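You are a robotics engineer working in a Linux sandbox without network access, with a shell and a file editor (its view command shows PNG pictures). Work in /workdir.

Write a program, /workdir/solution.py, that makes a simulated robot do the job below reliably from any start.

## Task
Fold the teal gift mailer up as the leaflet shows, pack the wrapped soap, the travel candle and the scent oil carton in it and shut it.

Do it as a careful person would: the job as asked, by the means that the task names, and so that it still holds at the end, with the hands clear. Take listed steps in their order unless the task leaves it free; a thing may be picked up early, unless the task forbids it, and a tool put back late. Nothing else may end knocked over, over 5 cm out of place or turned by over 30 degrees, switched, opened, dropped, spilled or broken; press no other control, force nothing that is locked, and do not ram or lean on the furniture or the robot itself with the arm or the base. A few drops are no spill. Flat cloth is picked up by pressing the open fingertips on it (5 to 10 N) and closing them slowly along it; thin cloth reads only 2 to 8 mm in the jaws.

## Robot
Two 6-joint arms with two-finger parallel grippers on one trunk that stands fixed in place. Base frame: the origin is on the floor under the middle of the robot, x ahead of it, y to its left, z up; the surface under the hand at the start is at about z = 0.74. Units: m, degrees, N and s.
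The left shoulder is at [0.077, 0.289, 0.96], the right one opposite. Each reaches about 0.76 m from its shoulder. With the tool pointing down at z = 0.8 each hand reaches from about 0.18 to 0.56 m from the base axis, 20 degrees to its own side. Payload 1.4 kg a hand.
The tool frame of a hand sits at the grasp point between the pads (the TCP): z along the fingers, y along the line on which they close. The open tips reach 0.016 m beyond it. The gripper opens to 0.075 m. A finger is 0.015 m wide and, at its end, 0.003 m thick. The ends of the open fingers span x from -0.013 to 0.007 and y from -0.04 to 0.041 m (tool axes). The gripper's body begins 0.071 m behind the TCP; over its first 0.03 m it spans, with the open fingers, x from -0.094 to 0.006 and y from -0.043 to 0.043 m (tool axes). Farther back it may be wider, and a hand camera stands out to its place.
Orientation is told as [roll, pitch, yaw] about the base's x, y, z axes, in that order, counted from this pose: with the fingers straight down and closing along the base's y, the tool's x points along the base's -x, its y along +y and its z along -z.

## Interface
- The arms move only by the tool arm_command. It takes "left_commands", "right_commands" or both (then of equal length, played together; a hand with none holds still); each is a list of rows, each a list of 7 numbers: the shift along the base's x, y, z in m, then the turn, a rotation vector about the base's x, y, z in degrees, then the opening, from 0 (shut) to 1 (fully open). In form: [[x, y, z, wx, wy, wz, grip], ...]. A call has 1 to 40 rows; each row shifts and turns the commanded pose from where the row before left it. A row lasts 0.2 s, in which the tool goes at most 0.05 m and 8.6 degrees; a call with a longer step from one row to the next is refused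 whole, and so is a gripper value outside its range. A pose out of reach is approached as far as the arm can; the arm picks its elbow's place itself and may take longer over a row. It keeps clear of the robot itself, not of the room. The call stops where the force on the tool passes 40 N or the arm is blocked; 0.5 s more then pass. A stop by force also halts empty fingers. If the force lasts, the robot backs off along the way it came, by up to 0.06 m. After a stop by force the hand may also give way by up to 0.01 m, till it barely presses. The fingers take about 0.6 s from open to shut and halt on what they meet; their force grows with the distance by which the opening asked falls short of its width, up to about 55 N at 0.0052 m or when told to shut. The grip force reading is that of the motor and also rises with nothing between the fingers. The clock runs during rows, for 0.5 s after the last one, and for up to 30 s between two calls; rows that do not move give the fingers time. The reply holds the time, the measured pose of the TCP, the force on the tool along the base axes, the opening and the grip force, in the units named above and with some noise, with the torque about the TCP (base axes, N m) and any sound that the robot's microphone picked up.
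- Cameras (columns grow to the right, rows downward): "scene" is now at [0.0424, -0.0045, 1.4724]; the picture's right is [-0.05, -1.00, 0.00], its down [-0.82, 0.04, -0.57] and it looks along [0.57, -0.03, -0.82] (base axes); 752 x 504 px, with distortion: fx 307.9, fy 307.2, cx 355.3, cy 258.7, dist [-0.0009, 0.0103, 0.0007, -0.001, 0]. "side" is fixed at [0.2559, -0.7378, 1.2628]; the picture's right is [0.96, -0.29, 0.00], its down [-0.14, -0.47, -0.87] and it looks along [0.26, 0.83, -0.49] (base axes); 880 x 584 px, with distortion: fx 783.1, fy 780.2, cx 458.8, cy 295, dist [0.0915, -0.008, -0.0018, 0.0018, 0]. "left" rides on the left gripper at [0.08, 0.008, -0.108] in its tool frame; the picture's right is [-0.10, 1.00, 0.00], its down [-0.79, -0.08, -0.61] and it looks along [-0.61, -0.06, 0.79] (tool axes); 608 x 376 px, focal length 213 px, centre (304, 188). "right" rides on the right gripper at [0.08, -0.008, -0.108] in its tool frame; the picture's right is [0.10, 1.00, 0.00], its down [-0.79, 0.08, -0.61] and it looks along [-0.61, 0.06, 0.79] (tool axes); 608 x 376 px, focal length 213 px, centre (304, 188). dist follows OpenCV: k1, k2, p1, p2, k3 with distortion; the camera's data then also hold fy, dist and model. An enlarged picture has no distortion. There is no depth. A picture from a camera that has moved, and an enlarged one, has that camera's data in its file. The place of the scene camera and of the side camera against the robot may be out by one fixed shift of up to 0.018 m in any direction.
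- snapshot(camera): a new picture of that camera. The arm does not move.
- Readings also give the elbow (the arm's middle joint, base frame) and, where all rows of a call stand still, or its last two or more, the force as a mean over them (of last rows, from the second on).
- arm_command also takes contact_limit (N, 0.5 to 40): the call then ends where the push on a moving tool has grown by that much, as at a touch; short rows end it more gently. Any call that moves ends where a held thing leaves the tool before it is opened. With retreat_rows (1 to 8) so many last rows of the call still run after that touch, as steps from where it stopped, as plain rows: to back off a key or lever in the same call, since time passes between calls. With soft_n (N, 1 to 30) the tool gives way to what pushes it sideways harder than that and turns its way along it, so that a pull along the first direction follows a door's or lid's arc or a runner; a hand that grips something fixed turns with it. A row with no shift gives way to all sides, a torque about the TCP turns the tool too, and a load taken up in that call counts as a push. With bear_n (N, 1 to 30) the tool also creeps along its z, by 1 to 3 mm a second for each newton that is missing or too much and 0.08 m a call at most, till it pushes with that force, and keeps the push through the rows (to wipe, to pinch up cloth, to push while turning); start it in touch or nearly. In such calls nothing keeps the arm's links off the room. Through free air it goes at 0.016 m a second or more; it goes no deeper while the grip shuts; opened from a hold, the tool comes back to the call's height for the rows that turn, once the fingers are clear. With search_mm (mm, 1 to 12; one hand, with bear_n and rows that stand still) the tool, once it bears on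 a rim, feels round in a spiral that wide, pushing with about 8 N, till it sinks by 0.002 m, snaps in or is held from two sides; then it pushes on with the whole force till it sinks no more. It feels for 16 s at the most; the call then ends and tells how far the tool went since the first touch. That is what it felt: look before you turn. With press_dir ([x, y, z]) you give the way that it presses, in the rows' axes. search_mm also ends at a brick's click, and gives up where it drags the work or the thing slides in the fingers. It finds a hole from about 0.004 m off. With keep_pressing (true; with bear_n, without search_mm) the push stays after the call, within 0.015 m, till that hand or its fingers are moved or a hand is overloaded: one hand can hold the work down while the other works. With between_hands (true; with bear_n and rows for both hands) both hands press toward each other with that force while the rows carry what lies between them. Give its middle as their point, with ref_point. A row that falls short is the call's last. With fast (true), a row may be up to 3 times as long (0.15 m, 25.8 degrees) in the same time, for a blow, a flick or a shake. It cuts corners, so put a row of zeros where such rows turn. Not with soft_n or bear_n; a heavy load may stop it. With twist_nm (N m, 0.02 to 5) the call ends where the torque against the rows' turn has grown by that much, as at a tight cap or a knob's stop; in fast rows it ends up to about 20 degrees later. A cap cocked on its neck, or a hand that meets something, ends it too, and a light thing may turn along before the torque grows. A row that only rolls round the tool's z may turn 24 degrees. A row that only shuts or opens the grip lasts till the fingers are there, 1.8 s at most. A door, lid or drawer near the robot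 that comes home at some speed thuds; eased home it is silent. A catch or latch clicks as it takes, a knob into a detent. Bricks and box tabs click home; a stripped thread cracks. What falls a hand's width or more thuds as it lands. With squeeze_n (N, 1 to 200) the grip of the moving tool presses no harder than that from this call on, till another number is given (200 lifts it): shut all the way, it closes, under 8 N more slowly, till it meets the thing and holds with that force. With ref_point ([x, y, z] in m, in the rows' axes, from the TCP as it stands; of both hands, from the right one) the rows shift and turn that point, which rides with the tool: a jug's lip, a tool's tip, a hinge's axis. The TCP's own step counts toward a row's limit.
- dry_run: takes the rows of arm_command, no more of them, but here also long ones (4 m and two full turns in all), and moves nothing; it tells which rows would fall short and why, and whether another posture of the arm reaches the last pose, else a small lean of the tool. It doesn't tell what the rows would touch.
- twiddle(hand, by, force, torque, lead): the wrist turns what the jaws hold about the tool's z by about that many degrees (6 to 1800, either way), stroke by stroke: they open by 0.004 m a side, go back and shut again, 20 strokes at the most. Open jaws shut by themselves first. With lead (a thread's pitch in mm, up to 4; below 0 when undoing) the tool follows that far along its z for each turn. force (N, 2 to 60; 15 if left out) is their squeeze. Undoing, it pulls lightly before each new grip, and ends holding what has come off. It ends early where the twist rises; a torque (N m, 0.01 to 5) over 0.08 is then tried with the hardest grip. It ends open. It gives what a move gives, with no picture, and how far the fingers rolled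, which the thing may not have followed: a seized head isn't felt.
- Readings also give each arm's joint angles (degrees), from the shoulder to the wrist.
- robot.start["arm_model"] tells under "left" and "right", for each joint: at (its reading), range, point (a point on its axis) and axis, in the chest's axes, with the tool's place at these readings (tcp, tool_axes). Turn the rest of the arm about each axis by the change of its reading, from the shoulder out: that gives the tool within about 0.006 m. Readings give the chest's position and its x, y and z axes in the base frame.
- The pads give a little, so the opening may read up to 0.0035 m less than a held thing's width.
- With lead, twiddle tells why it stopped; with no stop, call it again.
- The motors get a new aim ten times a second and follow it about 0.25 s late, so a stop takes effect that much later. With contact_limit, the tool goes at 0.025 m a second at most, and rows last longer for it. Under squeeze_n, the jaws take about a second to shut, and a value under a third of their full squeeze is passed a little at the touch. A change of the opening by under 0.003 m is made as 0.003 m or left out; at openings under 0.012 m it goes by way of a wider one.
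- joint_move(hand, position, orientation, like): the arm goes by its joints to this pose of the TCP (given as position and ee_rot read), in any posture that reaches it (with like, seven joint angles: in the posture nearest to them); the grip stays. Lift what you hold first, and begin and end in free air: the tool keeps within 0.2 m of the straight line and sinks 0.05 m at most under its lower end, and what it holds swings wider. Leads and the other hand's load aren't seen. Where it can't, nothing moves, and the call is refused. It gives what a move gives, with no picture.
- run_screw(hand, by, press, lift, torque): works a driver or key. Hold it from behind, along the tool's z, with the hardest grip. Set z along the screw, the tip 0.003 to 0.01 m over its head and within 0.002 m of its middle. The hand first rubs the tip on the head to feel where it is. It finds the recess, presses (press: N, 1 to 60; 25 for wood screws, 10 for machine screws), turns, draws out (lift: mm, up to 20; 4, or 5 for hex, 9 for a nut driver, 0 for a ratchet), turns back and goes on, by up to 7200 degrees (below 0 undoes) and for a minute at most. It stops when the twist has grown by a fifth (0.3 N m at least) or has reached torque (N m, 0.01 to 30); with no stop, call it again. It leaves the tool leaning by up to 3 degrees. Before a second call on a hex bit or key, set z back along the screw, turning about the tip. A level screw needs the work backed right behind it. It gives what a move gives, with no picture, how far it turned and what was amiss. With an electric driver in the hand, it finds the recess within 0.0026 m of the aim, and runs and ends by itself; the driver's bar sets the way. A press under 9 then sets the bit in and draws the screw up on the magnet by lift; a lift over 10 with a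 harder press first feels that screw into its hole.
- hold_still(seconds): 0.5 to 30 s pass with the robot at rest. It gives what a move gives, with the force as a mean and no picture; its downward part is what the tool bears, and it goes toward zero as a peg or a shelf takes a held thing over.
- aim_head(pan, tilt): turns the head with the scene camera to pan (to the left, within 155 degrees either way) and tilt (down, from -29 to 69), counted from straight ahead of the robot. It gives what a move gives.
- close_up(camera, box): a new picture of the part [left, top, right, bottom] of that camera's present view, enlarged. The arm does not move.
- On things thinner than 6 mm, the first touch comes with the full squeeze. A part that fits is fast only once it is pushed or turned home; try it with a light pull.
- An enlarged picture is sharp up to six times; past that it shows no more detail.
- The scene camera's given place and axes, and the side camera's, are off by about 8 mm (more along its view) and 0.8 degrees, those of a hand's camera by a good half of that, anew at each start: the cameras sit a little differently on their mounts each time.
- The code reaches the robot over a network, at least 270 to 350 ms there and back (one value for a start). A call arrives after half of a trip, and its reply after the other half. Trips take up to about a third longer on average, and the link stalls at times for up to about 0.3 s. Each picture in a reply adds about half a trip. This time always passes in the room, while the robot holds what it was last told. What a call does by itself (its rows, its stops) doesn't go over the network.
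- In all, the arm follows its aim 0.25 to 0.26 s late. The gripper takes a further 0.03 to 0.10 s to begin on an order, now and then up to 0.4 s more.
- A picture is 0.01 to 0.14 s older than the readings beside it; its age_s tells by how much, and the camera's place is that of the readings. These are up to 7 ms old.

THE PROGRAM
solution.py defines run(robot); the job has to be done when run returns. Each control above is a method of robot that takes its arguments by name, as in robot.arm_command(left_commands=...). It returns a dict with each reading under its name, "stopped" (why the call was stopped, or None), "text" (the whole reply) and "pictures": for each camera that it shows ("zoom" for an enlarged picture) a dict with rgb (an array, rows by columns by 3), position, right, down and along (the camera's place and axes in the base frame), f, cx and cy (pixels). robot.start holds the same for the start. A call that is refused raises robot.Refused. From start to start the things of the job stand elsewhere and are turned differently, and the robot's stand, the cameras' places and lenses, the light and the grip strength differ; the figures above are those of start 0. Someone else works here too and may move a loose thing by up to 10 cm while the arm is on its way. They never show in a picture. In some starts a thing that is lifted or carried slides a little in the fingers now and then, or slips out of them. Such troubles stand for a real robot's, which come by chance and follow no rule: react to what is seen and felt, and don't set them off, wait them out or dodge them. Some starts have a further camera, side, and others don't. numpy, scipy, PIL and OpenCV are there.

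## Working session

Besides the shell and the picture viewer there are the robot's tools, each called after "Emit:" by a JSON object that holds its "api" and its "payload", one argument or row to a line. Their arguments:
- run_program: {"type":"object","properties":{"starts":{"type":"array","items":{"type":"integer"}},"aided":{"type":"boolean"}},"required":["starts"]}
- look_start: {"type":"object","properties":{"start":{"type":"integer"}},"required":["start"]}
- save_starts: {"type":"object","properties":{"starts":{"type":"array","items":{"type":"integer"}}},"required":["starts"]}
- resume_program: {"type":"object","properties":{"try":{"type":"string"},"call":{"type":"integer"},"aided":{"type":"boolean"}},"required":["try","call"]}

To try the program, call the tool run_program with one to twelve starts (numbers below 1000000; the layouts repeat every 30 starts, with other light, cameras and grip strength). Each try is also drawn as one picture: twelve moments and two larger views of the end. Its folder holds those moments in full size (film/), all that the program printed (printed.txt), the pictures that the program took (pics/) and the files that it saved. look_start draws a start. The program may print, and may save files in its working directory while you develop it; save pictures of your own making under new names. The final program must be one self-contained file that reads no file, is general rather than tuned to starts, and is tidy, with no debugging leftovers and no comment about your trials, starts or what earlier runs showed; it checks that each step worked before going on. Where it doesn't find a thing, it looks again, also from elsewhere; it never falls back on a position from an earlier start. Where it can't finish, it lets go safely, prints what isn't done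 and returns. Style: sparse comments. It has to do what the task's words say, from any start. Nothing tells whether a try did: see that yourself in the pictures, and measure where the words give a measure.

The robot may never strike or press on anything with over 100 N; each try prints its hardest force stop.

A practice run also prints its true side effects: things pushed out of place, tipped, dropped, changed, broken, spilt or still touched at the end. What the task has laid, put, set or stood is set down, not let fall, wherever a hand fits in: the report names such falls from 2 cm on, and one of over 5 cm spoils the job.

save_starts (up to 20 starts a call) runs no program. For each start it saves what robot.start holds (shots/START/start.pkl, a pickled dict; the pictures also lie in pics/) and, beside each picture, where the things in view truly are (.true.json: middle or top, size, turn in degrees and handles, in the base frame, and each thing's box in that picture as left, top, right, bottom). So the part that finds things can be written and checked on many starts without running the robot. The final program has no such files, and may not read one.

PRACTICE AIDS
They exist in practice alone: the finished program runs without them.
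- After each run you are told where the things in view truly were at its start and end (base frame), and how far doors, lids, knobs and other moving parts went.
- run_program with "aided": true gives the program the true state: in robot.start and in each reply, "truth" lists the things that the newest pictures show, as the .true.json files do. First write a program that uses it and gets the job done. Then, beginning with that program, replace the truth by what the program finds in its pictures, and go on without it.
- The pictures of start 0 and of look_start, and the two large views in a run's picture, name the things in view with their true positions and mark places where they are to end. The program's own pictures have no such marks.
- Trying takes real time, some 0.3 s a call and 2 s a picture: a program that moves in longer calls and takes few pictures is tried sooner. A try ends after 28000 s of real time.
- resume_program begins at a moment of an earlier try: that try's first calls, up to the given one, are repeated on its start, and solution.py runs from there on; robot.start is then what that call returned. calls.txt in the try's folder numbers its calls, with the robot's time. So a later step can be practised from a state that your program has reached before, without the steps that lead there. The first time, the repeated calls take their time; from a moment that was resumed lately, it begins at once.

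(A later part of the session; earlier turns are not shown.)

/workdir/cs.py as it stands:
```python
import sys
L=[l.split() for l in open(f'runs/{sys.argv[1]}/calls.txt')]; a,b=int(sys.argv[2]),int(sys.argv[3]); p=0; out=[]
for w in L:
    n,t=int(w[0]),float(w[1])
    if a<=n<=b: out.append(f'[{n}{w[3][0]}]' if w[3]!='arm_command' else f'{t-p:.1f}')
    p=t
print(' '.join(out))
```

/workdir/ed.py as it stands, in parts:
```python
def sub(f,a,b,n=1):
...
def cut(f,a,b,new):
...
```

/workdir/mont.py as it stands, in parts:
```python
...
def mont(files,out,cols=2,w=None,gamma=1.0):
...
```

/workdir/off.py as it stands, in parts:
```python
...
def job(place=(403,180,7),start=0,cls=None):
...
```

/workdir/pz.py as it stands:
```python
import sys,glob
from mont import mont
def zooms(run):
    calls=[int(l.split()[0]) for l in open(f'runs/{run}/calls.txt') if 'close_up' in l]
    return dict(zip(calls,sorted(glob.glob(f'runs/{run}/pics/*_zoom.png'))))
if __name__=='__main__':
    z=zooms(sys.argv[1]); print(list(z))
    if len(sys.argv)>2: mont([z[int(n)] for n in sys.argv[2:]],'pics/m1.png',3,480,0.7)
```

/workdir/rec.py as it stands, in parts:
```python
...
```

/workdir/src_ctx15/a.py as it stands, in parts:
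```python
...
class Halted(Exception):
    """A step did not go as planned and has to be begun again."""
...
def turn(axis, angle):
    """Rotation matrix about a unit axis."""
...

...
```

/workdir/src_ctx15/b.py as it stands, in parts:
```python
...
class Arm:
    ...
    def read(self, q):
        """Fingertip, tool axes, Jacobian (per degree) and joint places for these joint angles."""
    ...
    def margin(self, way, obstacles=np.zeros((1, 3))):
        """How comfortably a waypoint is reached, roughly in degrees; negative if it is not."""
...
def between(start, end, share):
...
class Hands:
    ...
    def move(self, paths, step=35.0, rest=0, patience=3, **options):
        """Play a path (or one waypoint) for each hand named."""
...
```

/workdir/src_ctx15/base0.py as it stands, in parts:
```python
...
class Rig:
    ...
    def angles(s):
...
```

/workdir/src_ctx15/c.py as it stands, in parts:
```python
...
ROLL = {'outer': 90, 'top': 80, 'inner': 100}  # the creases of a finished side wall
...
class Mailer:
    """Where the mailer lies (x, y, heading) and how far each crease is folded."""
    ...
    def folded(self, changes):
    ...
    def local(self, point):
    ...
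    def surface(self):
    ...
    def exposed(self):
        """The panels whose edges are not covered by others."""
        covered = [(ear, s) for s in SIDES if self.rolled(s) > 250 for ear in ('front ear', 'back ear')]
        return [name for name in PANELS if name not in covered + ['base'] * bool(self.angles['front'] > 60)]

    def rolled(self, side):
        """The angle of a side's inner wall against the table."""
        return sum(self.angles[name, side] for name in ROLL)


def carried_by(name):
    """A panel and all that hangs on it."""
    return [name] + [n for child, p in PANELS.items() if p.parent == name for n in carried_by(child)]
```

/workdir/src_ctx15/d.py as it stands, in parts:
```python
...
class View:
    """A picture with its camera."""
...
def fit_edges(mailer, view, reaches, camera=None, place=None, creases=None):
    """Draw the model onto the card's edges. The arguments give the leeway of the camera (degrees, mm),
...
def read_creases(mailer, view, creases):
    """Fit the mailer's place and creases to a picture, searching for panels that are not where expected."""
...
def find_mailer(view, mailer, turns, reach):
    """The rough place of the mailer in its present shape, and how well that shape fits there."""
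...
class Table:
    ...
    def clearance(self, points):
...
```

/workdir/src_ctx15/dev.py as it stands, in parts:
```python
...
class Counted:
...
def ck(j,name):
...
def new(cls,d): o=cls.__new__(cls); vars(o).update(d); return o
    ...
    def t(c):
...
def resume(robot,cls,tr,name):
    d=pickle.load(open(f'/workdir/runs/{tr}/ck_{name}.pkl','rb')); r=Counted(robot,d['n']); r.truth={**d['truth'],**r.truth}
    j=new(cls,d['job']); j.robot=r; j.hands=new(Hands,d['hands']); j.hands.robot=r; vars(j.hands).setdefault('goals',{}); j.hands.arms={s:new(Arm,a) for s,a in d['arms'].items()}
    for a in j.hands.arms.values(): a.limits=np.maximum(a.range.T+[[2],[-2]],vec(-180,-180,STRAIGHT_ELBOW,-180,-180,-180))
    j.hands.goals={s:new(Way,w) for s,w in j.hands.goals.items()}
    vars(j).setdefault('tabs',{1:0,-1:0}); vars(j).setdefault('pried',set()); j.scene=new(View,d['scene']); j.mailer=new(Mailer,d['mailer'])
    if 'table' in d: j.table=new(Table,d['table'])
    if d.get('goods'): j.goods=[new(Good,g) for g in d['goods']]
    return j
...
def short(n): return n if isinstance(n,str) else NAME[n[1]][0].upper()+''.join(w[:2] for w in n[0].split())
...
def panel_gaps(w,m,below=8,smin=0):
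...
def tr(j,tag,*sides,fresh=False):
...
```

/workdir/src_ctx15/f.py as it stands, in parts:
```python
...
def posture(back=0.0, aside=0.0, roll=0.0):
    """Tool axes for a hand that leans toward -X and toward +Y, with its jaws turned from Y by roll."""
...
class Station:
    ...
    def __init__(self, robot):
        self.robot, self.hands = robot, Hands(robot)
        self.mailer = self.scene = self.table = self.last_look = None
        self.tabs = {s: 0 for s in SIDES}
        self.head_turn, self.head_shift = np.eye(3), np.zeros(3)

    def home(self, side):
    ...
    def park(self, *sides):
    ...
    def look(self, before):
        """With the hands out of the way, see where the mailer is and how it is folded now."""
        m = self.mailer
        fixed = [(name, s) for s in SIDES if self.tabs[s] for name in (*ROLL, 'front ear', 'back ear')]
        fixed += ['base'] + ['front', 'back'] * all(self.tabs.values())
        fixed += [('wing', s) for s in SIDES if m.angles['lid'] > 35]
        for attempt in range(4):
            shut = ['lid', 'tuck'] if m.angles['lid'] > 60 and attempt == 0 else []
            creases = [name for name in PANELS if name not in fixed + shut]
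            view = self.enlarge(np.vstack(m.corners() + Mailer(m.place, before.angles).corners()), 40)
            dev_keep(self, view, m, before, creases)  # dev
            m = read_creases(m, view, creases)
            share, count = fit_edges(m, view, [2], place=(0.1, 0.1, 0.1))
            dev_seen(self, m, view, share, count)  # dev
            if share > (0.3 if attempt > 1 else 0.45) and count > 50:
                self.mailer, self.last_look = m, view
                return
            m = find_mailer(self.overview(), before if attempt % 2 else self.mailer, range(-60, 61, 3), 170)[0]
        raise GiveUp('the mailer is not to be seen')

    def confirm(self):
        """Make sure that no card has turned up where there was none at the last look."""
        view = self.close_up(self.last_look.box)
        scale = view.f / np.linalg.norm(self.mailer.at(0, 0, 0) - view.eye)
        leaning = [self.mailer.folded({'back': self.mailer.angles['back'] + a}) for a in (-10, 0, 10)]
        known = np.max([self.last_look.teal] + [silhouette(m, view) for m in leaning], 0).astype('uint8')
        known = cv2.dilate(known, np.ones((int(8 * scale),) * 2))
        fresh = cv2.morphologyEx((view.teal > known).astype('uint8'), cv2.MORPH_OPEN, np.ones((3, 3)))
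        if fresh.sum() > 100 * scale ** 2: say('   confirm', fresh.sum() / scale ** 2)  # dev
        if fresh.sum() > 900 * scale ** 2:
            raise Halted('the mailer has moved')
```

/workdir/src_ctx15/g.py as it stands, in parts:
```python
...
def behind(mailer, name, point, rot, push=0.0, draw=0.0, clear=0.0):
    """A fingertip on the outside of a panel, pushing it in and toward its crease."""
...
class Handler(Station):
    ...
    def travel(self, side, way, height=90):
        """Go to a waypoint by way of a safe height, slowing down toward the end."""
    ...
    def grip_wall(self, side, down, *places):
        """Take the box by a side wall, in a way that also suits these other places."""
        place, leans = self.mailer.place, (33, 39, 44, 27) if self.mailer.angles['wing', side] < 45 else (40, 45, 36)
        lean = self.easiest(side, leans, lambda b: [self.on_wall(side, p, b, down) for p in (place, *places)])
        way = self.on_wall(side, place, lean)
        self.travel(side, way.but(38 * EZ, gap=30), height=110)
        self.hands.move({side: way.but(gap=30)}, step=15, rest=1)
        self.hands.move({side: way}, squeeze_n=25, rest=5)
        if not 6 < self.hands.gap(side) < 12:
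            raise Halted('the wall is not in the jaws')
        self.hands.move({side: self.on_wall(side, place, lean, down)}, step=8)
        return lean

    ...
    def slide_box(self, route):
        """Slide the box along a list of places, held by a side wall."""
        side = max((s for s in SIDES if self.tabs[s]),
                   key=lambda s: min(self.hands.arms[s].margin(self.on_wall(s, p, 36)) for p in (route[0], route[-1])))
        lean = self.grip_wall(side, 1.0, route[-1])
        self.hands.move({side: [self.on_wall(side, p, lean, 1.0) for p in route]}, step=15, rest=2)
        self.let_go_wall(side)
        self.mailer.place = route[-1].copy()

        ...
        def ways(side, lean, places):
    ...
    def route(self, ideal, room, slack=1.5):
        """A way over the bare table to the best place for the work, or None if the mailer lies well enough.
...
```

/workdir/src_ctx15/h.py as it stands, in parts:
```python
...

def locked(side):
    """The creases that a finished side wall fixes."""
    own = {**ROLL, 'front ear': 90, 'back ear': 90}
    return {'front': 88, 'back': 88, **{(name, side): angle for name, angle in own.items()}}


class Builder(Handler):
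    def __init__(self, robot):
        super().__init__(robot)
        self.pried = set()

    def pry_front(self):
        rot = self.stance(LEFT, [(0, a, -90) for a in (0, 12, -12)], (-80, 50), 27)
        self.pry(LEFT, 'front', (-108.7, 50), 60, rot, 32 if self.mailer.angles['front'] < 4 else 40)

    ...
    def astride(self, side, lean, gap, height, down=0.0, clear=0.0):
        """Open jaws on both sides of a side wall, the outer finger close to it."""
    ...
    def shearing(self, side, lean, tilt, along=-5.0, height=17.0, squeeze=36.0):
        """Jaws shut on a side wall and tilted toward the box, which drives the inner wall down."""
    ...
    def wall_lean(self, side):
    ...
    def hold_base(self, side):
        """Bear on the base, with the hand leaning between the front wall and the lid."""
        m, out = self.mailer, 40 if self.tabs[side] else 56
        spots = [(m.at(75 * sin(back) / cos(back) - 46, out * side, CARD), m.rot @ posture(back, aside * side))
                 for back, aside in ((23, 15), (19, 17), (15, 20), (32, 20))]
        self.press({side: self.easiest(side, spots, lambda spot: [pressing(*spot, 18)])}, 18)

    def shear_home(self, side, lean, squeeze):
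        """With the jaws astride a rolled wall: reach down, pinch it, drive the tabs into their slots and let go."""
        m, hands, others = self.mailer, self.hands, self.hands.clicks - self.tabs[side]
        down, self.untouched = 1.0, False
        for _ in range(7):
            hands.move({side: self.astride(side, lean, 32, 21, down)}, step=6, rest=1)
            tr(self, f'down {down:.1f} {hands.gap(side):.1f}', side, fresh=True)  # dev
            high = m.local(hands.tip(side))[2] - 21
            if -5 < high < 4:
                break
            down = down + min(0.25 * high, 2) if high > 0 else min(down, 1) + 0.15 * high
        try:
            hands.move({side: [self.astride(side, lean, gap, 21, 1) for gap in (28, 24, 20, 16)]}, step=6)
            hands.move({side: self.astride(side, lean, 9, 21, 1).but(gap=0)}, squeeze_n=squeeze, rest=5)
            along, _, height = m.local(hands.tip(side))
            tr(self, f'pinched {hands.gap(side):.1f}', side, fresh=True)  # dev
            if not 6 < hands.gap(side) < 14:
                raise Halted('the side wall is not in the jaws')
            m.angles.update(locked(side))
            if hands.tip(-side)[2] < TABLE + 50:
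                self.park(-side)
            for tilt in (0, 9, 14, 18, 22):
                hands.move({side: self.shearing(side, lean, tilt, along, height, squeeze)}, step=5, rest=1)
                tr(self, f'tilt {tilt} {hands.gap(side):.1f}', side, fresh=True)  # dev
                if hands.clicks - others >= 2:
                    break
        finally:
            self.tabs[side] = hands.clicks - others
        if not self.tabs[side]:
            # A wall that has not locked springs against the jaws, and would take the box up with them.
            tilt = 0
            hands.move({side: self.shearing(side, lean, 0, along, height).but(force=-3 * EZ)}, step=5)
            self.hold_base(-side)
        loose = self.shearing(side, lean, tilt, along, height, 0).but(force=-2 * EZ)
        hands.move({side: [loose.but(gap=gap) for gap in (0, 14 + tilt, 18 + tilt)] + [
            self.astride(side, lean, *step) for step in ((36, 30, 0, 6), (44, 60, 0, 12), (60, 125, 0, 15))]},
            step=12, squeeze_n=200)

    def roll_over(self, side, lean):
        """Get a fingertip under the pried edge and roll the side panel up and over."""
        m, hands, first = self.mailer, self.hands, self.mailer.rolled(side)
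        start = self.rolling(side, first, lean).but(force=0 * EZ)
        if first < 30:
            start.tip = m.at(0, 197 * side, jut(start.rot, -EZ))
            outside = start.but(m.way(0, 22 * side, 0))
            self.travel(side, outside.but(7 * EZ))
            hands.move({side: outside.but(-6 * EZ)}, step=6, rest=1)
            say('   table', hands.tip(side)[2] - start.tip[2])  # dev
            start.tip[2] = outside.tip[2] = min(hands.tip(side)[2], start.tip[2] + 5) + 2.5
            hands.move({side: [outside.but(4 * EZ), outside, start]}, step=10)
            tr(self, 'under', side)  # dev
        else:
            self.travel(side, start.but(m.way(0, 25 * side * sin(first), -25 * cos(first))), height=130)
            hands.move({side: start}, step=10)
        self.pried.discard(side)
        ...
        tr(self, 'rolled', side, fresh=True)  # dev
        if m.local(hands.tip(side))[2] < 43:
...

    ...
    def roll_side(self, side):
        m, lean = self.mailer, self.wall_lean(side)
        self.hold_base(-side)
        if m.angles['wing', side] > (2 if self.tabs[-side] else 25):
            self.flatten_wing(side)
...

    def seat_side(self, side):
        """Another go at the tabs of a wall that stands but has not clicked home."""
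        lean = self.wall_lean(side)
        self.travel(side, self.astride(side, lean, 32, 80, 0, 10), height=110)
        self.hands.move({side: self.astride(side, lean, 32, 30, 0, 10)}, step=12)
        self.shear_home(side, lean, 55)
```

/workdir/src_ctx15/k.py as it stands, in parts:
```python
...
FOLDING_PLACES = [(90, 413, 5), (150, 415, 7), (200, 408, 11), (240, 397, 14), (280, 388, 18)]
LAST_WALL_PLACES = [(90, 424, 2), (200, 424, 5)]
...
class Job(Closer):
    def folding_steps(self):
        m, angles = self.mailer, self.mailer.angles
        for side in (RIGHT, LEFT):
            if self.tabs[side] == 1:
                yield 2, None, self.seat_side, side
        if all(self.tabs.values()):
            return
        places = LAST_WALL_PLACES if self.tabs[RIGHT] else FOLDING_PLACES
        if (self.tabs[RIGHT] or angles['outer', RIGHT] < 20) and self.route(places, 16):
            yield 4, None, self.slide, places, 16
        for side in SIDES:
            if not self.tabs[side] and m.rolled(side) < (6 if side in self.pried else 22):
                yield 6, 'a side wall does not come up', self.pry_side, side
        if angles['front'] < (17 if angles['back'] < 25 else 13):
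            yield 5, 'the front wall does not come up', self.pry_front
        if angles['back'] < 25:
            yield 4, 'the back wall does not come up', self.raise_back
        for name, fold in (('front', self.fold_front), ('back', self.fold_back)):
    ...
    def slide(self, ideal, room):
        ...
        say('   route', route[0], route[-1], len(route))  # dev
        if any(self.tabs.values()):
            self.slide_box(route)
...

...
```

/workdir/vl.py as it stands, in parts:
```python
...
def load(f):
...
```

```bash
cd /workdir && python3 - <<'E'
import json,glob
print(open(sorted(glob.glob('runs/086_start140/pics/*_zoom.json'))[0]).read()[:600])
E
for s in 140 143 144 128; do echo $s; python3 pz.py 086_start$s; done; grep -n "roll_side\|seat_side" runs/087_start14[034]/printed.txt | head; python3 cs.py 086_start140 150 260 2>/dev/null | head -5; sed -n 150,156p runs/086_start140/calls.txt | cut -c1-200
```

```text
{"position": [0.0343, 0.0086, 1.4648], "right": [0.1056, -0.9944, 0.0], "down": [-0.862, -0.0915, -0.4986], "along": [0.4958, 0.0526, -0.8668], "f": 1150.2, "cx": 576.2, "cy": 384.0, "age_s": 0.039}
140
[4, 32, 33, 35, 37, 42, 44, 50, 52, 58, 60, 66, 68, 74, 76, 87, 89, 92, 105, 107, 110, 122, 124, 127, 138, 140, 143, 151, 153, 156, 164, 166, 169, 186, 188, 195, 197, 203, 205, 211, 213, 219, 221, 227, 229, 235, 237, 243, 245, 251, 253, 259]
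143
[4, 32, 33, 35, 37, 42, 44, 50, 52, 58, 60, 66, 68, 74, 76, 87, 89, 92, 105, 107, 110, 122, 124, 127, 138, 140, 143, 151, 153, 156, 164, 166, 169, 186, 188, 195, 197, 199, 206, 208, 215, 217, 224, 226, 233, 235, 242, 244, 251, 253, 260, 262, 269]
144
[4, 32, 33, 35, 37, 42, 44, 50, 52, 58, 60, 62, 67, 69, 75, 77, 83, 85, 91, 93, 99, 101, 112, 114, 117, 130, 132, 135, 147, 149, 152, 163, 165, 168, 176, 178, 180, 185, 187, 190, 198, 200, 203, 219, 221, 223, 225]
128
[4, 32, 33, 35, 37, 42, 44, 50, 52, 58, 60, 66, 68, 74, 76, 87, 89, 91, 96, 98, 101, 114, 116, 119, 131, 133, 136, 147, 149, 152, 157, 159, 162, 170, 172, 175, 190, 192, 197, 209, 211, 216, 222, 224, 227, 231, 246, 248, 251, 270, 272, 279, 281, 284, 301, 303, 306, 323, 325, 332, 334, 337, 356, 358, 365]
runs/087_start140/printed.txt:40:== roll_side-1 call 158 t=390
runs/087_start140/printed.txt:62:== roll_side1 call 224 t=545
runs/087_start143/printed.txt:42:== roll_side-1 call 171 t=428
runs/087_start143/printed.txt:67:== roll_side1 call 246 t=602
runs/087_start144/printed.txt:67:== roll_side-1 call 248 t=609
runs/087_start144/printed.txt:91:== roll_side1 call 321 t=786
3.9 [151c] 6.0 [153c] 4.9 3.3 [156c] 1.9 5.1 3.8 3.3 3.4 2.1 3.8 [164c] 5.3 [166c] 4.0 4.9 [169c] 1.7 2.1 6.2 1.4 1.4 1.4 1.6 2.7 3.8 2.0 3.3 4.9 2.1 1.4 5.2 3.5 [186c] 6.2 [188c] 1.8 3.0 1.2 1.1 2.6 3.2 [195c] 7.3 [197c] 1.8 3.2 1.2 2.3 3.6 [203c] 6.8 [205c] 1.8 3.2 1.3 2.2 3.6 [211c] 6.5 [213c] 1.7 3.3 1.2 2.2 3.6 [219c] 6.5 [221c] 1.8 3.0 1.2 2.2 3.7 [227c] 6.3 [229c] 1.7 3.4 1.2 2.2 3.6 [235c] 6.4 [237c] 1.8 3.2 1.2 2.3 3.6 [243c] 6.3 [245c] 1.8 3.2 1.3 2.2 3.6 [251c] 6.4 [253c] 1.8 3.2 1.2 2.2 3.7 [259c] 2.1
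150 384.8 s arm_command
151 385.1 s close_up
152 391.1 s arm_command
153 391.4 s close_up
154 396.3 s arm_command
155 399.6 s arm_command
156 399.9 s close_up
```

```bash
cd /workdir && cat > tw.py <<'E'
from off import *
import json,sys
from PIL import Image
from pz import zooms
from multiprocessing import Pool
def load_view(run,call,ck):
    f=zooms(run)[call]; p=json.load(open(f[:-4]+'.json')); p['rgb']=np.array(Image.open(f).convert('RGB'))
    v=View(p); v.rot,v.eye=ck['job']['head_turn']@v.rot,v.eye+ck['job']['head_shift']; return v
def check(m,v,side,tabs):
    fixed=[(n,s) for s in SIDES for n in (*ROLL,'front ear','back ear') if s in tabs and (s!=side or n not in ROLL)]+['base']
    m=read_creases(m.folded(locked(side)),v,[n for n in PANELS if n not in fixed])
    return [round(m.angles[n,side]) for n in ROLL],round(m.angles['front']),round(m.angles['back']),np.round(fit_edges(m,v,[2],place=(.1,.1,.1)),2)
def neg(a):
    s,call=a; ck=pickle.load(open(f'runs/087_start{s}/ck_roll_side-1.pkl','rb')); v=load_view(f'086_start{s}',call,ck)
    m=new(Mailer,ck['mailer']).folded(locked(RIGHT)); m=find_mailer(v,m,range(-20,21,3),90)[0]
    return a,check(m,v,RIGHT,[RIGHT])
def pos(f):
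    d=pickle.load(open(f,'rb')); 
    side=[s for s in SIDES if d['prior']['outer',s]==90 and d['before']['outer',s]<80]
    if not side: return
    v=new(View,d['view']); v.rgb=d['rgb'].astype('float32')
    v2=View(dict(rgb=d['rgb'],right=v.rot[:,0],down=v.rot[:,1],along=v.rot[:,2],position=v.eye/1e3,f=v.f,cx=v.centre[0],cy=v.centre[1]))
    return f[5:],side[0],check(Mailer(d['place'],d['prior']),v2,side[0],[s for s in SIDES if d['prior']['outer',s]==90]),[round(d['true'][n,side[0]]) for n in ROLL]
if __name__=='__main__':
    with Pool(8) as P:
        for r in P.map(neg,[(140,186),(143,186),(144,219)]): print(r)
        for r in P.map(pos,sorted(glob.glob('runs/08[27]_*/look_[123]*.pkl'))):
            if r: print(*r)
E
nproc; time python3 tw.py; python3 - <<'E'
import sys; sys.path.insert(0,'/workdir')
from pz import *
mont([zooms('086_start140')[186],zooms('086_start143')[186],zooms('086_start144')[219]],'pics/m1.png',3,480,0.7)
E
```

```text
2
((140, 186), ([50, 48, 65], 80, 82, array([  0.9, 368. ])))
((143, 186), ([51, 44, 75], 80, 82, array([  0.8, 328. ])))
((144, 219), ([119, 84, 90], 99, 93, array([ 0.1, 38. ])))
082_start100/look_203.pkl -1 ([90, 80, 112], 86, 89, array([  0.8, 310. ])) [90, 78, 101]
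082_start100/look_273.pkl 1 ([90, -3, 126], 87, 88, array([  0.7, 268. ])) [90, 80, 99]
082_start105/look_194.pkl -1 ([90, 81, 110], 86, 89, array([  0.8, 315. ])) [90, 78, 101]
082_start105/look_255.pkl 1 ([90, -9, 130], 88, 87, array([  0.8, 269. ])) [90, 82, 97]
082_start107/look_195.pkl -1 ([90, 75, 113], 87, 88, array([  0.8, 312. ])) [90, 75, 104]
082_start107/look_303.pkl 1 ([91, -14, 130], 88, 86, array([  0.8, 283. ])) [90, 81, 98]
082_start108/look_204.pkl -1 ([90, 77, 114], 87, 88, array([  0.8, 319. ])) [90, 77, 102]
082_start108/look_292.pkl 1 ([91, -13, 130], 88, 87, array([  0.9, 286. ])) [90, 82, 98]
082_start110/look_186.pkl -1 ([91, -23, 130], 87, 86, array([  0.8, 324. ])) [90, 78, 102]
082_start110/look_279.pkl 1 ([91, -14, 125], 88, 86, array([  0.8, 269. ])) [90, 80, 99]
082_start116/look_208.pkl -1 ([90, 86, 104], 85, 89, array([  0.8, 309. ])) [90, 78, 101]
082_start116/look_279.pkl 1 ([91, -11, 130], 87, 88, array([  0.8, 263. ])) [90, 82, 98]
082_start117/look_195.pkl -1 ([89, 76, 111], 86, 88, array([  0.8, 321. ])) [90, 77, 102]
082_start118/look_185.pkl -1 ([90, -15, 130], 86, 88, array([  0.8, 327. ])) [90, 78, 101]
082_start118/look_244.pkl 1 ([90, -9, 130], 88, 87, array([  0.8, 277. ])) [90, 79, 100]
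082_start119/look_205.pkl -1 ([90, 79, 111], 86, 89, array([  0.8, 310. ])) [90, 78, 101]
082_start119/look_275.pkl 1 ([91, -12, 130], 88, 87, array([  0.8, 259. ])) [90, 81, 98]
082_start90/look_210.pkl -1 ([89, 79, 109], 86, 88, array([  0.8, 318. ])) [90, 76, 103]
082_start90/look_273.pkl 1 ([90, -4, 123], 88, 88, array([  0.8, 277. ])) [90, 84, 95]
082_start91/look_186.pkl -1 ([89, 88, 106], 87, 88, array([  0.8, 325. ])) [90, 78, 101]
082_start91/look_266.pkl 1 ([90, -10, 130], 88, 87, array([  0.9, 285. ])) [90, 81, 99]
082_start97/look_199.pkl -1 ([90, 80, 109], 86, 89, array([  0.8, 307. ])) [90, 76, 103]
082_start97/look_261.pkl 1 ([91, -8, 129], 87, 88, array([  0.8, 265. ])) [90, 78, 101]
087_start124/look_195.pkl -1 ([89, 84, 103], 86, 87, array([  0.8, 323. ])) [90, 78, 101]
087_start124/look_269.pkl 1 ([90, -9, 130], 88, 88, array([  0.8, 281. ])) [90, 81, 98]
087_start125/look_218.pkl -1 ([89, 82, 106], 86, 89, array([  0.8, 310. ])) [90, 79, 100]
087_start125/look_292.pkl 1 ([90, -8, 128], 87, 88, array([  0.8, 274. ])) [90, 82, 98]
087_start126/look_205.pkl -1 ([89, 80, 108], 86, 88, array([  0.9, 328. ])) [90, 76, 103]
087_start126/look_280.pkl 1 ([90, -3, 124], 88, 88, array([  0.8, 271. ])) [90, 80, 99]
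087_start128/look_194.pkl -1 ([89, 87, 101], 87, 88, array([  0.8, 311. ])) [90, 76, 103]
087_start140/look_188.pkl -1 ([90, 80, 109], 87, 88, array([  0.8, 322. ])) [90, 76, 104]
087_start140/look_256.pkl 1 ([91, -14, 130], 88, 88, array([  0.8, 281. ])) [90, 79, 100]
087_start143/look_201.pkl -1 ([89, 83, 104], 85, 89, array([  0.8, 303. ])) [90, 74, 105]
087_start143/look_278.pkl 1 ([91, -10, 130], 87, 89, array([  0.8, 261. ])) [90, 80, 99]
087_start144/look_276.pkl -1 ([89, 80, 107], 85, 89, array([  0.8, 313. ])) [90, 75, 104]
087_start144/look_354.pkl 1 ([92, -12, 130], 87, 88, array([  0.8, 258. ])) [90, 82, 97]
real	0m42.054s
user	1m19.680s
sys	0m0.587s
```

View /workdir/pics/m1.png

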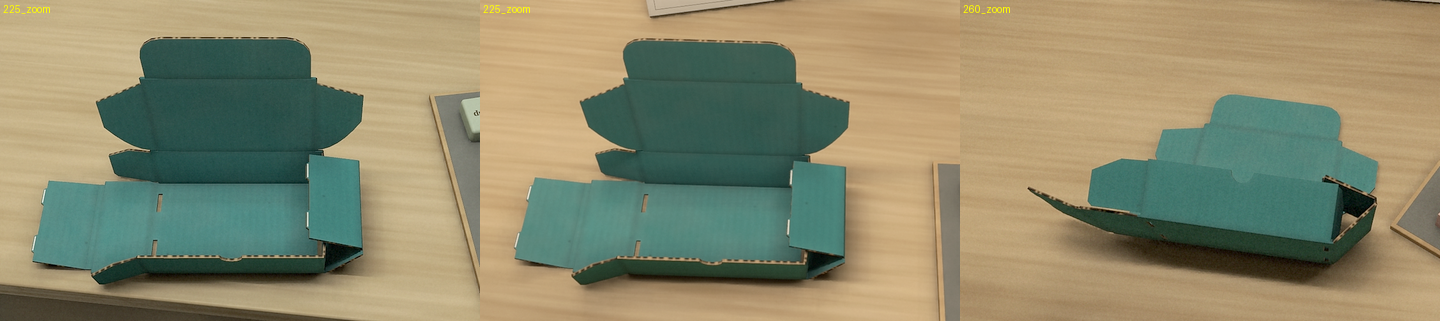

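```bash
cd /workdir && python3 - <<'E'
from ed import *
# standing wall
sub('c.py','''        return sum(self.angles[name, side] for name in ROLL)
''','''        return sum(self.angles[name, side] for name in ROLL)

    def stands(self, side):
        """Whether a side wall stays upright, which it only does with its tabs in their slots."""
        return self.angles['outer', side] > 75


def locked(side):
    """The creases that a finished side wall fixes."""
    own = {**ROLL, 'front ear': 90, 'back ear': 90}
    return {'front': 88, 'back': 88, **{(name, side): angle for name, angle in own.items()}}
''')
cut('h.py','def locked(side):','class Builder','')
sub('c.py',"if self.rolled(s) > 250 for ear","if self.stands(s) for ear")
sub('f.py',"        self.tabs = {s: 0 for s in SIDES}\n","        self.tabs, self.wall = {s: 0 for s in SIDES}, None  # the clicks of each side wall, and the one in hand\n")
cut('f.py',"        m = self.mailer\n        fixed = [(name, s) for s in SIDES if self.tabs[s]","        fixed += [('wing'",'''        m, wall, self.wall = self.mailer, self.wall, None
        done = [s for s in SIDES if m.stands(s) and s != wall]
        fixed = [(name, s) for s in done for name in (*ROLL, 'front ear', 'back ear')]
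        fixed += ['base'] + ['front', 'back'] * (len(done) == 2)
''')
sub('f.py','''                self.mailer, self.last_look = m, view
''','''                if wall:
                    self.tabs[wall] = self.hands.clicks if m.stands(wall) else 0
                    m.angles.update(locked(wall) if m.stands(wall) else {})
                self.mailer, self.last_look = m, view
''')
sub('f.py','''    def confirm(self):''','''    def attend(self, side):
        """Count clicks for this side wall, and have the next look tell whether it stands."""
        self.wall, self.hands.clicks = side, self.tabs[side]

    def confirm(self):''')
sub('g.py','''            raise Halted('the wall is not in the jaws')''','''            self.attend(side)
            raise Halted('the wall is not in the jaws')''')
sub('g.py',"(s for s in SIDES if self.tabs[s]),","filter(self.mailer.stands, SIDES),")
sub('h.py',"40 if self.tabs[side] else 56","40 if self.mailer.stands(side) else 56")
sub('h.py',"(2 if self.tabs[-side] else 25)","(2 if m.stands(-side) else 25)")
sub('h.py',"        m, hands, others = self.mailer, self.hands, self.hands.clicks - self.tabs[side]\n        down, self.untouched = 1.0, False\n","        m, hands, down, self.untouched = self.mailer, self.hands, 1.0, False\n")
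cut('h.py',"        try:\n            hands.move({side: [self.astride(side, lean, gap, 21, 1)","    def roll_over",'''        hands.move({side: [self.astride(side, lean, gap, 21, 1) for gap in (28, 24, 20, 16)]}, step=6)
        hands.move({side: self.astride(side, lean, 9, 21, 1).but(gap=0)}, squeeze_n=squeeze, rest=5)
        along, _, height = m.local(hands.tip(side))
        tr(self, f'pinched {hands.gap(side):.1f}', side, fresh=True)  # dev
        if not 6 < hands.gap(side) < 14:
            raise Halted('the side wall is not in the jaws')
        m.angles.update(locked(side))
        if hands.tip(-side)[2] < TABLE + 50:
            self.park(-side)
        for tilt in (0, 9, 14, 18, 22):
            hands.move({side: self.shearing(side, lean, tilt, along, height, squeeze)}, step=5, rest=1)
            tr(self, f'tilt {tilt} {hands.gap(side):.1f}', side, fresh=True)  # dev
            if hands.clicks >= 2:
                break
        if not hands.clicks:
            # A wall that has not locked springs against the jaws, and would take the box up with them.
            self.hold_base(-side)
        # Jaws that straighten up while they squeeze would draw the tabs out again.
        for share in (0.65, 0.35, 0.15):
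            way = self.shearing(side, lean, tilt, along, height, (share + 0.1) * squeeze)
            hands.move({side: way.but(force=share * way.force)}, step=5, squeeze_n=share * squeeze)
            tr(self, f'ease {share} {hands.gap(side):.1f}', side, fresh=True)  # dev
        loose = self.shearing(side, lean, tilt, along, height, 0).but(force=-2 * EZ, gap=16 + tilt)
        hands.move({side: [way.but(force=loose.force, gap=loose.gap), loose]})
        tr(self, f'loose {hands.gap(side):.1f}', side, fresh=True)  # dev
        hands.move({side: [self.astride(side, lean, *step) for step in (
            (36, 30, 0, 6), (44, 60, 0, 12), (60, 125, 0, 15))]}, step=12, squeeze_n=200)

''')
sub('h.py','''        m, lean = self.mailer, self.wall_lean(side)
        self.hold_base(-side)''','''        m, lean = self.mailer, self.wall_lean(side)
        self.attend(side)
        self.hold_base(-side)''')
sub('h.py','''        lean = self.wall_lean(side)
        self.travel(side, self.astride(side, lean, 32, 80''','''        lean = self.wall_lean(side)
        self.attend(side)
        self.travel(side, self.astride(side, lean, 32, 80''')
cut('k.py',"        for side in (RIGHT, LEFT):\n            if self.tabs[side] == 1:","        if angles['front'] < (17",'''        for side in (RIGHT, LEFT):
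            if m.stands(side) and self.tabs[side] < 2:
                yield 2, None, self.seat_side, side
        todo = [side for side in (RIGHT, LEFT) if not m.stands(side)]
        if not todo:
            return
        places = FOLDING_PLACES if RIGHT in todo else LAST_WALL_PLACES
        if len(todo) == 1 and self.route(places, 16):
            yield 4, None, self.slide, places, 16
        elif angles['back'] < 25 and self.route(places, 16):
            yield 4, None, self.slide, places, 16
        for side in todo[::-1]:
            if m.rolled(side) < (6 if side in self.pried else 22):
                yield 6, 'a side wall does not come up', self.pry_side, side
''')
sub('k.py','''        for side in (RIGHT, LEFT):
            if self.tabs[side]:
                continue
            if m.rolled(side) > 250:
                yield 3, 'a side wall does not lock', self.seat_side, side
''','''        for side in todo:
''')
sub('k.py',"if any(self.tabs.values()):","if any(map(self.mailer.stands, SIDES)):")
sub('dev.py',"vars(j).setdefault('pried',set());","vars(j).setdefault('pried',set()); vars(j).setdefault('wall',None);")
E
grep -n "tabs" src/?.py; sed -n 1,45p runs/087_start144/printed.txt | cut -c1-200
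```

```text
src/c.py:120:        """Whether a side wall stays upright, which it only does with its tabs in their slots."""
src/f.py:27:        self.tabs, self.wall = {s: 0 for s in SIDES}, None  # the clicks of each side wall, and the one in hand
src/f.py:175:                    self.tabs[wall] = self.hands.clicks if m.stands(wall) else 0
src/f.py:184:        self.wall, self.hands.clicks = side, self.tabs[side]
src/h.py:208:        """With the jaws astride a rolled wall: reach down, pinch it, drive the tabs into their slots and let go."""
src/h.py:234:        # Jaws that straighten up while they squeeze would draw the tabs out again.
src/h.py:315:        """Another go at the tabs of a wall that stands but has not clicked home."""
src/k.py:13:            if m.stands(side) and self.tabs[side] < 2:
calibrated 1 [1.8 2.  0.9 1.1 2.6 1.4] 3 [-0.3  0.1 -0.4 -0.5 -1.8 -3. ] [ 7.3 -2.3  0.7] [ 2.1  5.3 -3.5]
calibrated -1 [ 1.7  2.4 11.4  2.   5.8  2.4] 3 [ 0.1  0.4 -0.1  4.1  3.1 -1.9] [20.4  0.8 -7.1] [-4.9  4.3  8.9]
calibrated 1 [1.8 2.1 1.2 1.5 3.1 1.6] 3 [-0.3  0.2 -0.3 -0.6 -1.8 -2.9] [ 7.2 -1.6  1.3] [ 1.7  5.4 -3.3]
calibrated -1 [1.1 3.5 3.5 1.9 5.  3.4] 3 [ 0.1  0.3  0.1  3.9  3.1 -2.2] [17.8 -0.2 -4.4] [-6.6  4.  12.5]
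  look 64 [417.4 234.5 -26.3] 0.87/349  | off [11.4 -3.5 -0.3] 
== slide1 call 64 t=127
   route [417.4 234.5 -26.3] [420. 180.  10.] 6
  look 73 [414.5 182.2   6.7] 0.93/359 Lto=5 Lin=-3 Rou=-3 Rto=6 Rin=-3 | off [11.5 -3.8 -0.3] Lto 5!=0 Lin -3!=-0
== pry_side1 call 73 t=151
  pinched 56.4 l:[  1. 181.   3.] F[ -0.1   2.5 -27.9] |  |  
  rocked 54.1 l:[  3. 174.  22.] F[  0.2   2.3 -19.9] | Lto=2 Lin=38 |  
  look 81 [414.5 183.1   6.8] 0.93/359 Lin=12 Rto=9 Rin=-6 | off [11.5 -2.9 -0.2] Lto 4!=1
== pry_side-1 call 81 t=168
  pinched 29.1 l:[  -1. -205.   11.] F[  1.3  -0.8 -28.7] | Lto=1 Lin=14 |  
  rocked 0.0 l:[  -3. -185.    7.] F[ -1.5   6.2 -11.8] |  |  
  look 89 [413.1 216.7   5.2] 0.93/359 Rto=3 Rin=-1 | off [11.1 -3.3 -0.8] Lto 5!=1
== slide2 call 89 t=191
   route [413.1 216.7   5.2] [420. 180.  10.] 3
  look 98 [418.9 179.2  10.7] 0.93/358 Rto=7 | off [10.9 -3.8 -0.3] Lto 6!=1 Lin 11!=14
== pry_side-2 call 98 t=212
  pinched 22.9 l:[   1. -211.   13.] F[  1.4  -0.7 -28.5] |  |  
  rocked 0.0 l:[  -2. -188.    8.] F[ -1.7   7.3 -10.7] |  |  
  look 106 [415.1 216.1   8.6] 0.94/362 Rto=3 | off [11.1 -2.9 -0.4] Lto 5!=1
== slide3 call 106 t=235
   route [415.1 216.1   8.6] [420. 180.  10.] 3
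  look 115 [419.3 178.7  10.5] 0.94/361 Rto=7 | off [11.3 -3.3 -0.5] Lto 5!=1
== pry_side-3 call 115 t=256
  pinched 26.5 l:[   0. -208.   13.] F[  1.6  -1.1 -29. ] |  |  
  rocked 0.5 l:[  -1. -189.    9.] F[ -1.7   7.6 -10.4] |  |  
  look 123 [416.1 214.5   8.2] 0.94/361 Rto=1 | off [11.1 -3.5 -0.8] Lto 4!=1
== slide4 call 123 t=278
   route [416.1 214.5   8.2] [420. 180.  10.] 3
  look 132 [419.  179.2   9.6] 0.93/360 Rto=5 | off [11.  -3.8 -0.4] Lto 6!=1
== pry_side-4 call 132 t=300
  pinched 29.4 l:[  -1. -206.   13.] F[  1.4  -1.1 -29.1] |  |  
  rocked 0.0 l:[  -2. -187.    8.] F[ -1.7   7.3 -10.9] |  |  
  look 140 [416.6 211.6   7.7] 0.93/359  | off [11.6 -3.4 -0.3] Lto 5!=1
== pry_side-5 call 140 t=322
  pinched 58.5 l:[  -3. -184.    6.] F[  0.3  -2.1 -28.4] |  |  
  rocked 48.9 l:[  -1. -177.   22.] F[ -0.2  -1.  -19.6] | Rin=37 |  
  look 148 [416.5 212.5   7.8] 0.95/364 Rto=3 Rin=11 | off [11.5 -3.5 -0.2] Lto 4!=1
== pry_front1 call 148 t=345
  pinched 59.8 l:[-83.  50.  -1.] F[ -2.7  -0.2 -26.7] | Rin=11 |  
  rocked 45.5 l:[-75.  48.  19.] F[ -2.8   0.1 -21.9] | front=9 |  
  look 156 [416.  212.    7.8] 0.95/364 front=7 | off [11.  -3.  -0.2] 
```

```bash
cd /workdir && cat > tb.py <<'E'
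from off import *
for f in sorted(glob.glob('runs/0[78]*/ck_pry_side-1.pkl')):
    d=pickle.load(open(f,'rb'))
    if 'table' not in d: continue
    T=d['truth']; b=[t for n,t in T.items() if 'board' in n or 'tray' in n or 'mat' in n]
    if f.endswith('144/ck_pry_side-1.pkl'): print(list(T)[-8:],b)
    m=new(Mailer,d['mailer']); t=new(Table,d['table'])
    foot=m.surface(); edge=np.array([m.at(x,-209,0) for x in (-30,-10,10)])
    tm=T['teal gift mailer']; M=Mailer((1e3*tm['centre'][0],1e3*tm['centre'][1],tm['yaw']+90)); e=np.array([M.at(x,-209,0) for x in (-30,-10,10)])
    out=[]
    for o in b:
        L=(e-1e3*np.array([*o['centre'][:2],0]))@turn(EZ,o['yaw']); out.append(np.linalg.norm(np.maximum(abs(L[:,:2])-500*np.array(o['size'][:2]),0),axis=1).min().round())
    print(f[5:17],int(f[14:17].strip('/c'))%30,m.place,'map',round(t.clearance(foot)),round(t.clearance(edge)),'true',out)
E
python3 tb.py
```

```text
081_start62/ 2 [396.4 160.2   7.5] map 18 45 true [np.float64(33.0)]
081_start64/ 4 [413.1 216.5   8.4] map 15 20 true [np.float64(10.0)]
081_start65/ 5 [452.7 190.4  12.9] map 21 27 true [np.float64(21.0)]
081_start66/ 6 [402.7 273.7  18.3] map 24 33 true [np.float64(27.0)]
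081_start68/ 8 [438.2 123.2  10.5] map 19 26 true [np.float64(12.0)]
081_start72/ 12 [419.1 220.4  10.8] map 14 29 true [np.float64(16.0)]
081_start73/ 13 [436.   94.3   3.8] map 113 122 true [np.float64(111.0)]
081_start74/ 14 [402.5 237.7  11.4] map 30 30 true [np.float64(11.0)]
081_start76/ 16 [431.3 106.9   3.7] map 8 27 true [np.float64(10.0)]
081_start83/ 23 [438.2 134.2   3.7] map 26 25 true [np.float64(16.0)]
081_start84/ 24 [407.9 169.8   8.7] map 15 15 true [np.float64(1.0)]
081_start85/ 25 [415.6 187.4   7.7] map 17 28 true [np.float64(15.0)]
082_start100 10 [424.4 118.    7.8] map 28 39 true [np.float64(33.0)]
082_start105 15 [406.6  96.9  10.6] map 91 90 true [np.float64(73.0)]
082_start107 17 [421.8 198.8  11. ] map 33 33 true [np.float64(22.0)]
082_start108 18 [416.6  93.2   4.4] map 25 27 true [np.float64(16.0)]
082_start110 20 [442.3 115.8   3.1] map 31 38 true [np.float64(26.0)]
082_start116 26 [409.8 103.8   4.5] map 76 86 true [np.float64(74.0)]
082_start117 27 [427.3 197.2  10.7] map 23 30 true []
082_start118 28 [429.4 108.6   8.4] map 77 99 true [np.float64(83.0)]
082_start119 29 [401.2 135.5   2.4] map 18 40 true []
082_start90/ 0 [396.6 128.3   9.4] map 27 27 true [np.float64(17.0)]
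082_start91/ 1 [405.6  65.4   6.1] map 49 50 true [np.float64(38.0)]
082_start97/ 7 [398.9 116.2   2.5] map 41 63 true [np.float64(52.0)]
087_start124 4 [401.5 209.5  10.8] map 15 18 true [np.float64(8.0)]
087_start125 5 [415.  187.4  14.1] map 19 21 true [np.float64(14.0)]
087_start126 6 [409.3 240.3  21.1] map 25 34 true [np.float64(29.0)]
087_start128 8 [408.1 136.8   8.4] map 14 25 true [np.float64(10.0)]
087_start140 20 [420.4 126.5   4.6] map 27 32 true [np.float64(22.0)]
087_start143 23 [416.  147.    2.6] map 24 25 true [np.float64(15.0)]
['teal gift mailer left outer wall', 'teal gift mailer left wall top', 'teal gift mailer left inner wall', 'teal gift mailer left back ear', 'teal gift mailer left lid wing', 'teal gift mailer lid', 'teal gift mailer right lid wing', 'teal gift mailer tuck flap'] [{'name': 'gift goods board', 'centre': [0.42, -0.178, 0.744], 'size': [0.13, 0.28, 0.009], 'yaw': -29.0, 'tilt': 0, 'foot_top_z': [0.74, 0.749]}]
087_start144 24 [414.5 183.1   6.8] map 21 21 true [np.float64(7.0)]
087_start145 25 [435.7 221.1   5.8] map 18 34 true [np.float64(16.0)]
```

```bash
cd /workdir && python3 - <<'E'
from ed import *
sub('k.py','''        if len(todo) == 1 and self.route(places, 16):
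            yield 4, None, self.slide, places, 16
        elif angles['back'] < 25 and self.route(places, 16):
            yield 4, None, self.slide, places, 16
''','''        slack = 8 if len(todo) == 2 and angles['back'] > 25 else 1.5
        if (len(todo) == 1 or angles['outer', RIGHT] < 20) and self.route(places, self.room, slack):
            yield 5, None, self.slide, places
''')
E
cat > tc.py <<'E'
from rec import *
def approach(j,side,ways,name,n=8):
    m=j.mailer; out=[]
    for a,b in zip(ways,ways[1:]):
        for k in np.linspace(0,1,n)[1:]:
            t,r=between((a.tip,a.rot),(b.tip,b.rot),k); out.append(panel_gaps(a.but(tip=t,rot=r),m,25))
    best={}
    for i,g in enumerate(out):
        for k,v in g.items(): best[k]=min(best.get(k,(99,)),(*v,i))
    return best
if __name__=='__main__':
  j=job()
  for side in (RIGHT,LEFT):
    for name,stroke,rests,rooms in ((('back ear',side),FIRST_BACK_STROKE,(-25,-16,0,15),(10,22)),(('back ear',side),LAST_BACK_STROKE,(40,70),(10,18)),(('front ear',side),FRONT_STROKE,(-30,-10,70),(17,24))):
        for rest in rests:
            for room in rooms:
                m=j.mailer=Mailer((410,150,7)).folded({'front':82,'back':80,name:rest,('inner',side):11,('back ear',side):rest if name[0]=='back ear' else 42})
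                angles,*leans=np.array(stroke).T
                def at(angle,clear=0):
                    back,aside,roll=(np.interp(angle,angles,l) for l in leans); point=(71*np.sign(PANELS[name].outline[0,0]),126*side)
                    return behind(m.folded({name:angle}),name,point,m.rot@posture(back,side*aside,side*roll),0,0,clear)
                start=at(min(rest,75)-8,room); pre=start.but(m.way(0,45*side,45)); top=pre.but(max(0,TABLE+70-pre.tip[2])*EZ)
                print(short(name),rest,room,m.local(start.tip).round(),round(j.hands.arms[side].margin(start)),approach(j,side,[j.home(side),top,pre,start],name))
E
python3 tc.py
```

```text
Rbaea -25 10 [  91. -110.   12.] 27 {'Rbaea': (0.0, 5, 17), 'Rwi': (8.2, 81, 20)}
Rbaea -25 22 [ 101. -104.   10.] 20 {'Rbaea': (4.9, 40, 20), 'Rwi': (4.8, 81, 20)}
Rbaea -16 10 [  88. -115.   12.] 30 {'Rbaea': (0.1, 29, 20), 'Rwi': (13.0, 81, 20)}
Rbaea -16 22 [  99. -110.   10.] 22 {'Rbaea': (8.9, 40, 20), 'Rwi': (10.2, 81, 20)}
Rbaea 0 10 [  80. -123.   14.] 37 {'Rbaea': (3.1, 30, 20), 'Rou': (18.2, 0, 20), 'Rto': (22.5, 3, 20), 'Rwi': (20.5, 81, 20)}
Rbaea 0 22 [  92. -121.   12.] 31 {'Rbaea': (13.7, 34, 20), 'Rwi': (18.7, 81, 20)}
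Rbaea 15 10 [  71. -128.   15.] 44 {'Rbaea': (7.0, 30, 20), 'Rou': (11.6, 0, 20), 'Rto': (17.5, 9, 20), 'Rin': (21.9, 14, 20)}
Rbaea 15 22 [  82. -129.   13.] 39 {'Rbaea': (18.1, 34, 20), 'Rou': (20.1, 0, 20), 'Rto': (24.2, 0, 20), 'Rin': (24.9, 0, 20)}
Rbaea 40 10 [  51. -128.   19.] 63 {'Rbaea': (0.0, 21, 20), 'Rou': (9.7, 0, 20), 'Rto': (15.9, 0, 20), 'Rin': (21.4, 0, 19)}
Rbaea 40 18 [  57. -133.   18.] 64 {'Rbaea': (5.5, 23, 20), 'Rou': (8.6, 0, 20), 'Rto': (12.0, 0, 20), 'Rin': (17.8, 6, 20), 'Rwi': (19.9, 81, 20)}
Rbaea 70 10 [  33. -120.   22.] 60 {'Rbaea': (6.8, 21, 20), 'Rou': (12.9, 0, 20), 'Rto': (24.0, 0, 19)}
Rbaea 70 18 [  36. -127.   22.] 59 {'Rbaea': (14.2, 21, 20), 'Rou': (12.3, 0, 20), 'Rto': (18.3, 0, 20), 'Rin': (24.0, 0, 19)}
Rfrea -30 17 [ -94. -106.   13.] 51 {'Rfrea': (7.7, 5, 17), 'front': (17.4, 40, 20)}
Rfrea -30 24 [-100. -102.   12.] 49 {'Rfrea': (13.4, 0, 16), 'front': (21.1, 35, 20)}
Rfrea -10 17 [ -87. -118.   14.] 50 {'Rfrea': (8.7, 26, 20)}
Rfrea -10 24 [ -94. -116.   13.] 48 {'Rfrea': (14.4, 29, 20)}
Rfrea 70 17 [ -35. -126.   21.] 58 {'Rou': (12.5, 0, 20), 'Rto': (18.7, 2, 20), 'Rin': (24.1, 6, 20), 'Rfrea': (20.6, 21, 20)}
Rfrea 70 24 [ -38. -133.   21.] 56 {'Rou': (12.0, 0, 20), 'Rto': (14.8, 0, 20), 'Rin': (19.4, 2, 20)}
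Lbaea -25 10 [ 91. 110.  12.] 41 {'Lbaea': (0.0, 5, 17), 'Lwi': (8.2, 81, 20)}
Lbaea -25 22 [101. 104.  10.] 41 {'Lbaea': (4.9, 39, 20), 'Lwi': (4.8, 81, 20)}
Lbaea -16 10 [ 88. 115.  12.] 41 {'Lbaea': (0.1, 30, 20), 'Lwi': (13.0, 81, 20)}
Lbaea -16 22 [ 99. 110.  10.] 41 {'Lbaea': (8.9, 39, 20), 'Lwi': (10.2, 81, 20)}
Lbaea 0 10 [ 80. 123.  14.] 40 {'Lbaea': (3.1, 30, 20), 'Lou': (18.2, 0, 20), 'Lto': (22.5, 3, 20), 'Lwi': (20.5, 80, 20)}
Lbaea 0 22 [ 92. 121.  12.] 41 {'Lbaea': (13.7, 34, 20), 'Lwi': (18.7, 81, 20)}
Lbaea 15 10 [ 71. 128.  15.] 40 {'Lbaea': (7.0, 30, 20), 'Lou': (11.6, 0, 20), 'Lto': (17.5, 9, 20), 'Lin': (21.9, 15, 20)}
Lbaea 15 22 [ 82. 129.  13.] 40 {'Lbaea': (18.1, 34, 20), 'Lou': (20.1, 0, 20), 'Lto': (24.2, 0, 20), 'Lin': (24.9, 0, 20)}
Lbaea 40 10 [ 51. 128.  19.] 33 {'Lbaea': (0.0, 21, 20), 'Lou': (9.7, 0, 20), 'Lto': (15.9, 0, 20), 'Lin': (21.4, 0, 19)}
Lbaea 40 18 [ 57. 133.  18.] 35 {'Lbaea': (5.5, 23, 20), 'Lou': (8.6, 0, 20), 'Lto': (12.0, 0, 20), 'Lin': (17.8, 6, 20), 'Lwi': (19.9, 81, 20)}
Lbaea 70 10 [ 33. 120.  22.] 29 {'Lbaea': (6.8, 21, 20), 'Lou': (12.9, 0, 20), 'Lto': (24.0, 0, 19)}
Lbaea 70 18 [ 36. 127.  22.] 30 {'Lbaea': (14.2, 21, 20), 'Lou': (12.3, 0, 20), 'Lto': (18.3, 0, 20), 'Lin': (24.0, 0, 19)}
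Lfrea -30 17 [-94. 106.  13.] 18 {'Lfrea': (7.7, 5, 17), 'front': (17.4, 40, 20)}
Lfrea -30 24 [-100.  102.   12.] 17 {'Lfrea': (13.4, 0, 16), 'front': (21.1, 35, 20)}
Lfrea -10 17 [-87. 118.  14.] 20 {'Lfrea': (8.7, 26, 20)}
Lfrea -10 24 [-94. 116.  13.] 18 {'Lfrea': (14.4, 29, 20)}
Lfrea 70 17 [-35. 126.  21.] 32 {'Lou': (12.5, 0, 20), 'Lto': (18.7, 2, 20), 'Lin': (24.1, 6, 20), 'Lfrea': (20.6, 20, 20)}
Lfrea 70 24 [-38. 133.  21.] 32 {'Lou': (12.0, 0, 20), 'Lto': (14.8, 0, 20), 'Lin': (19.4, 2, 20)}
```

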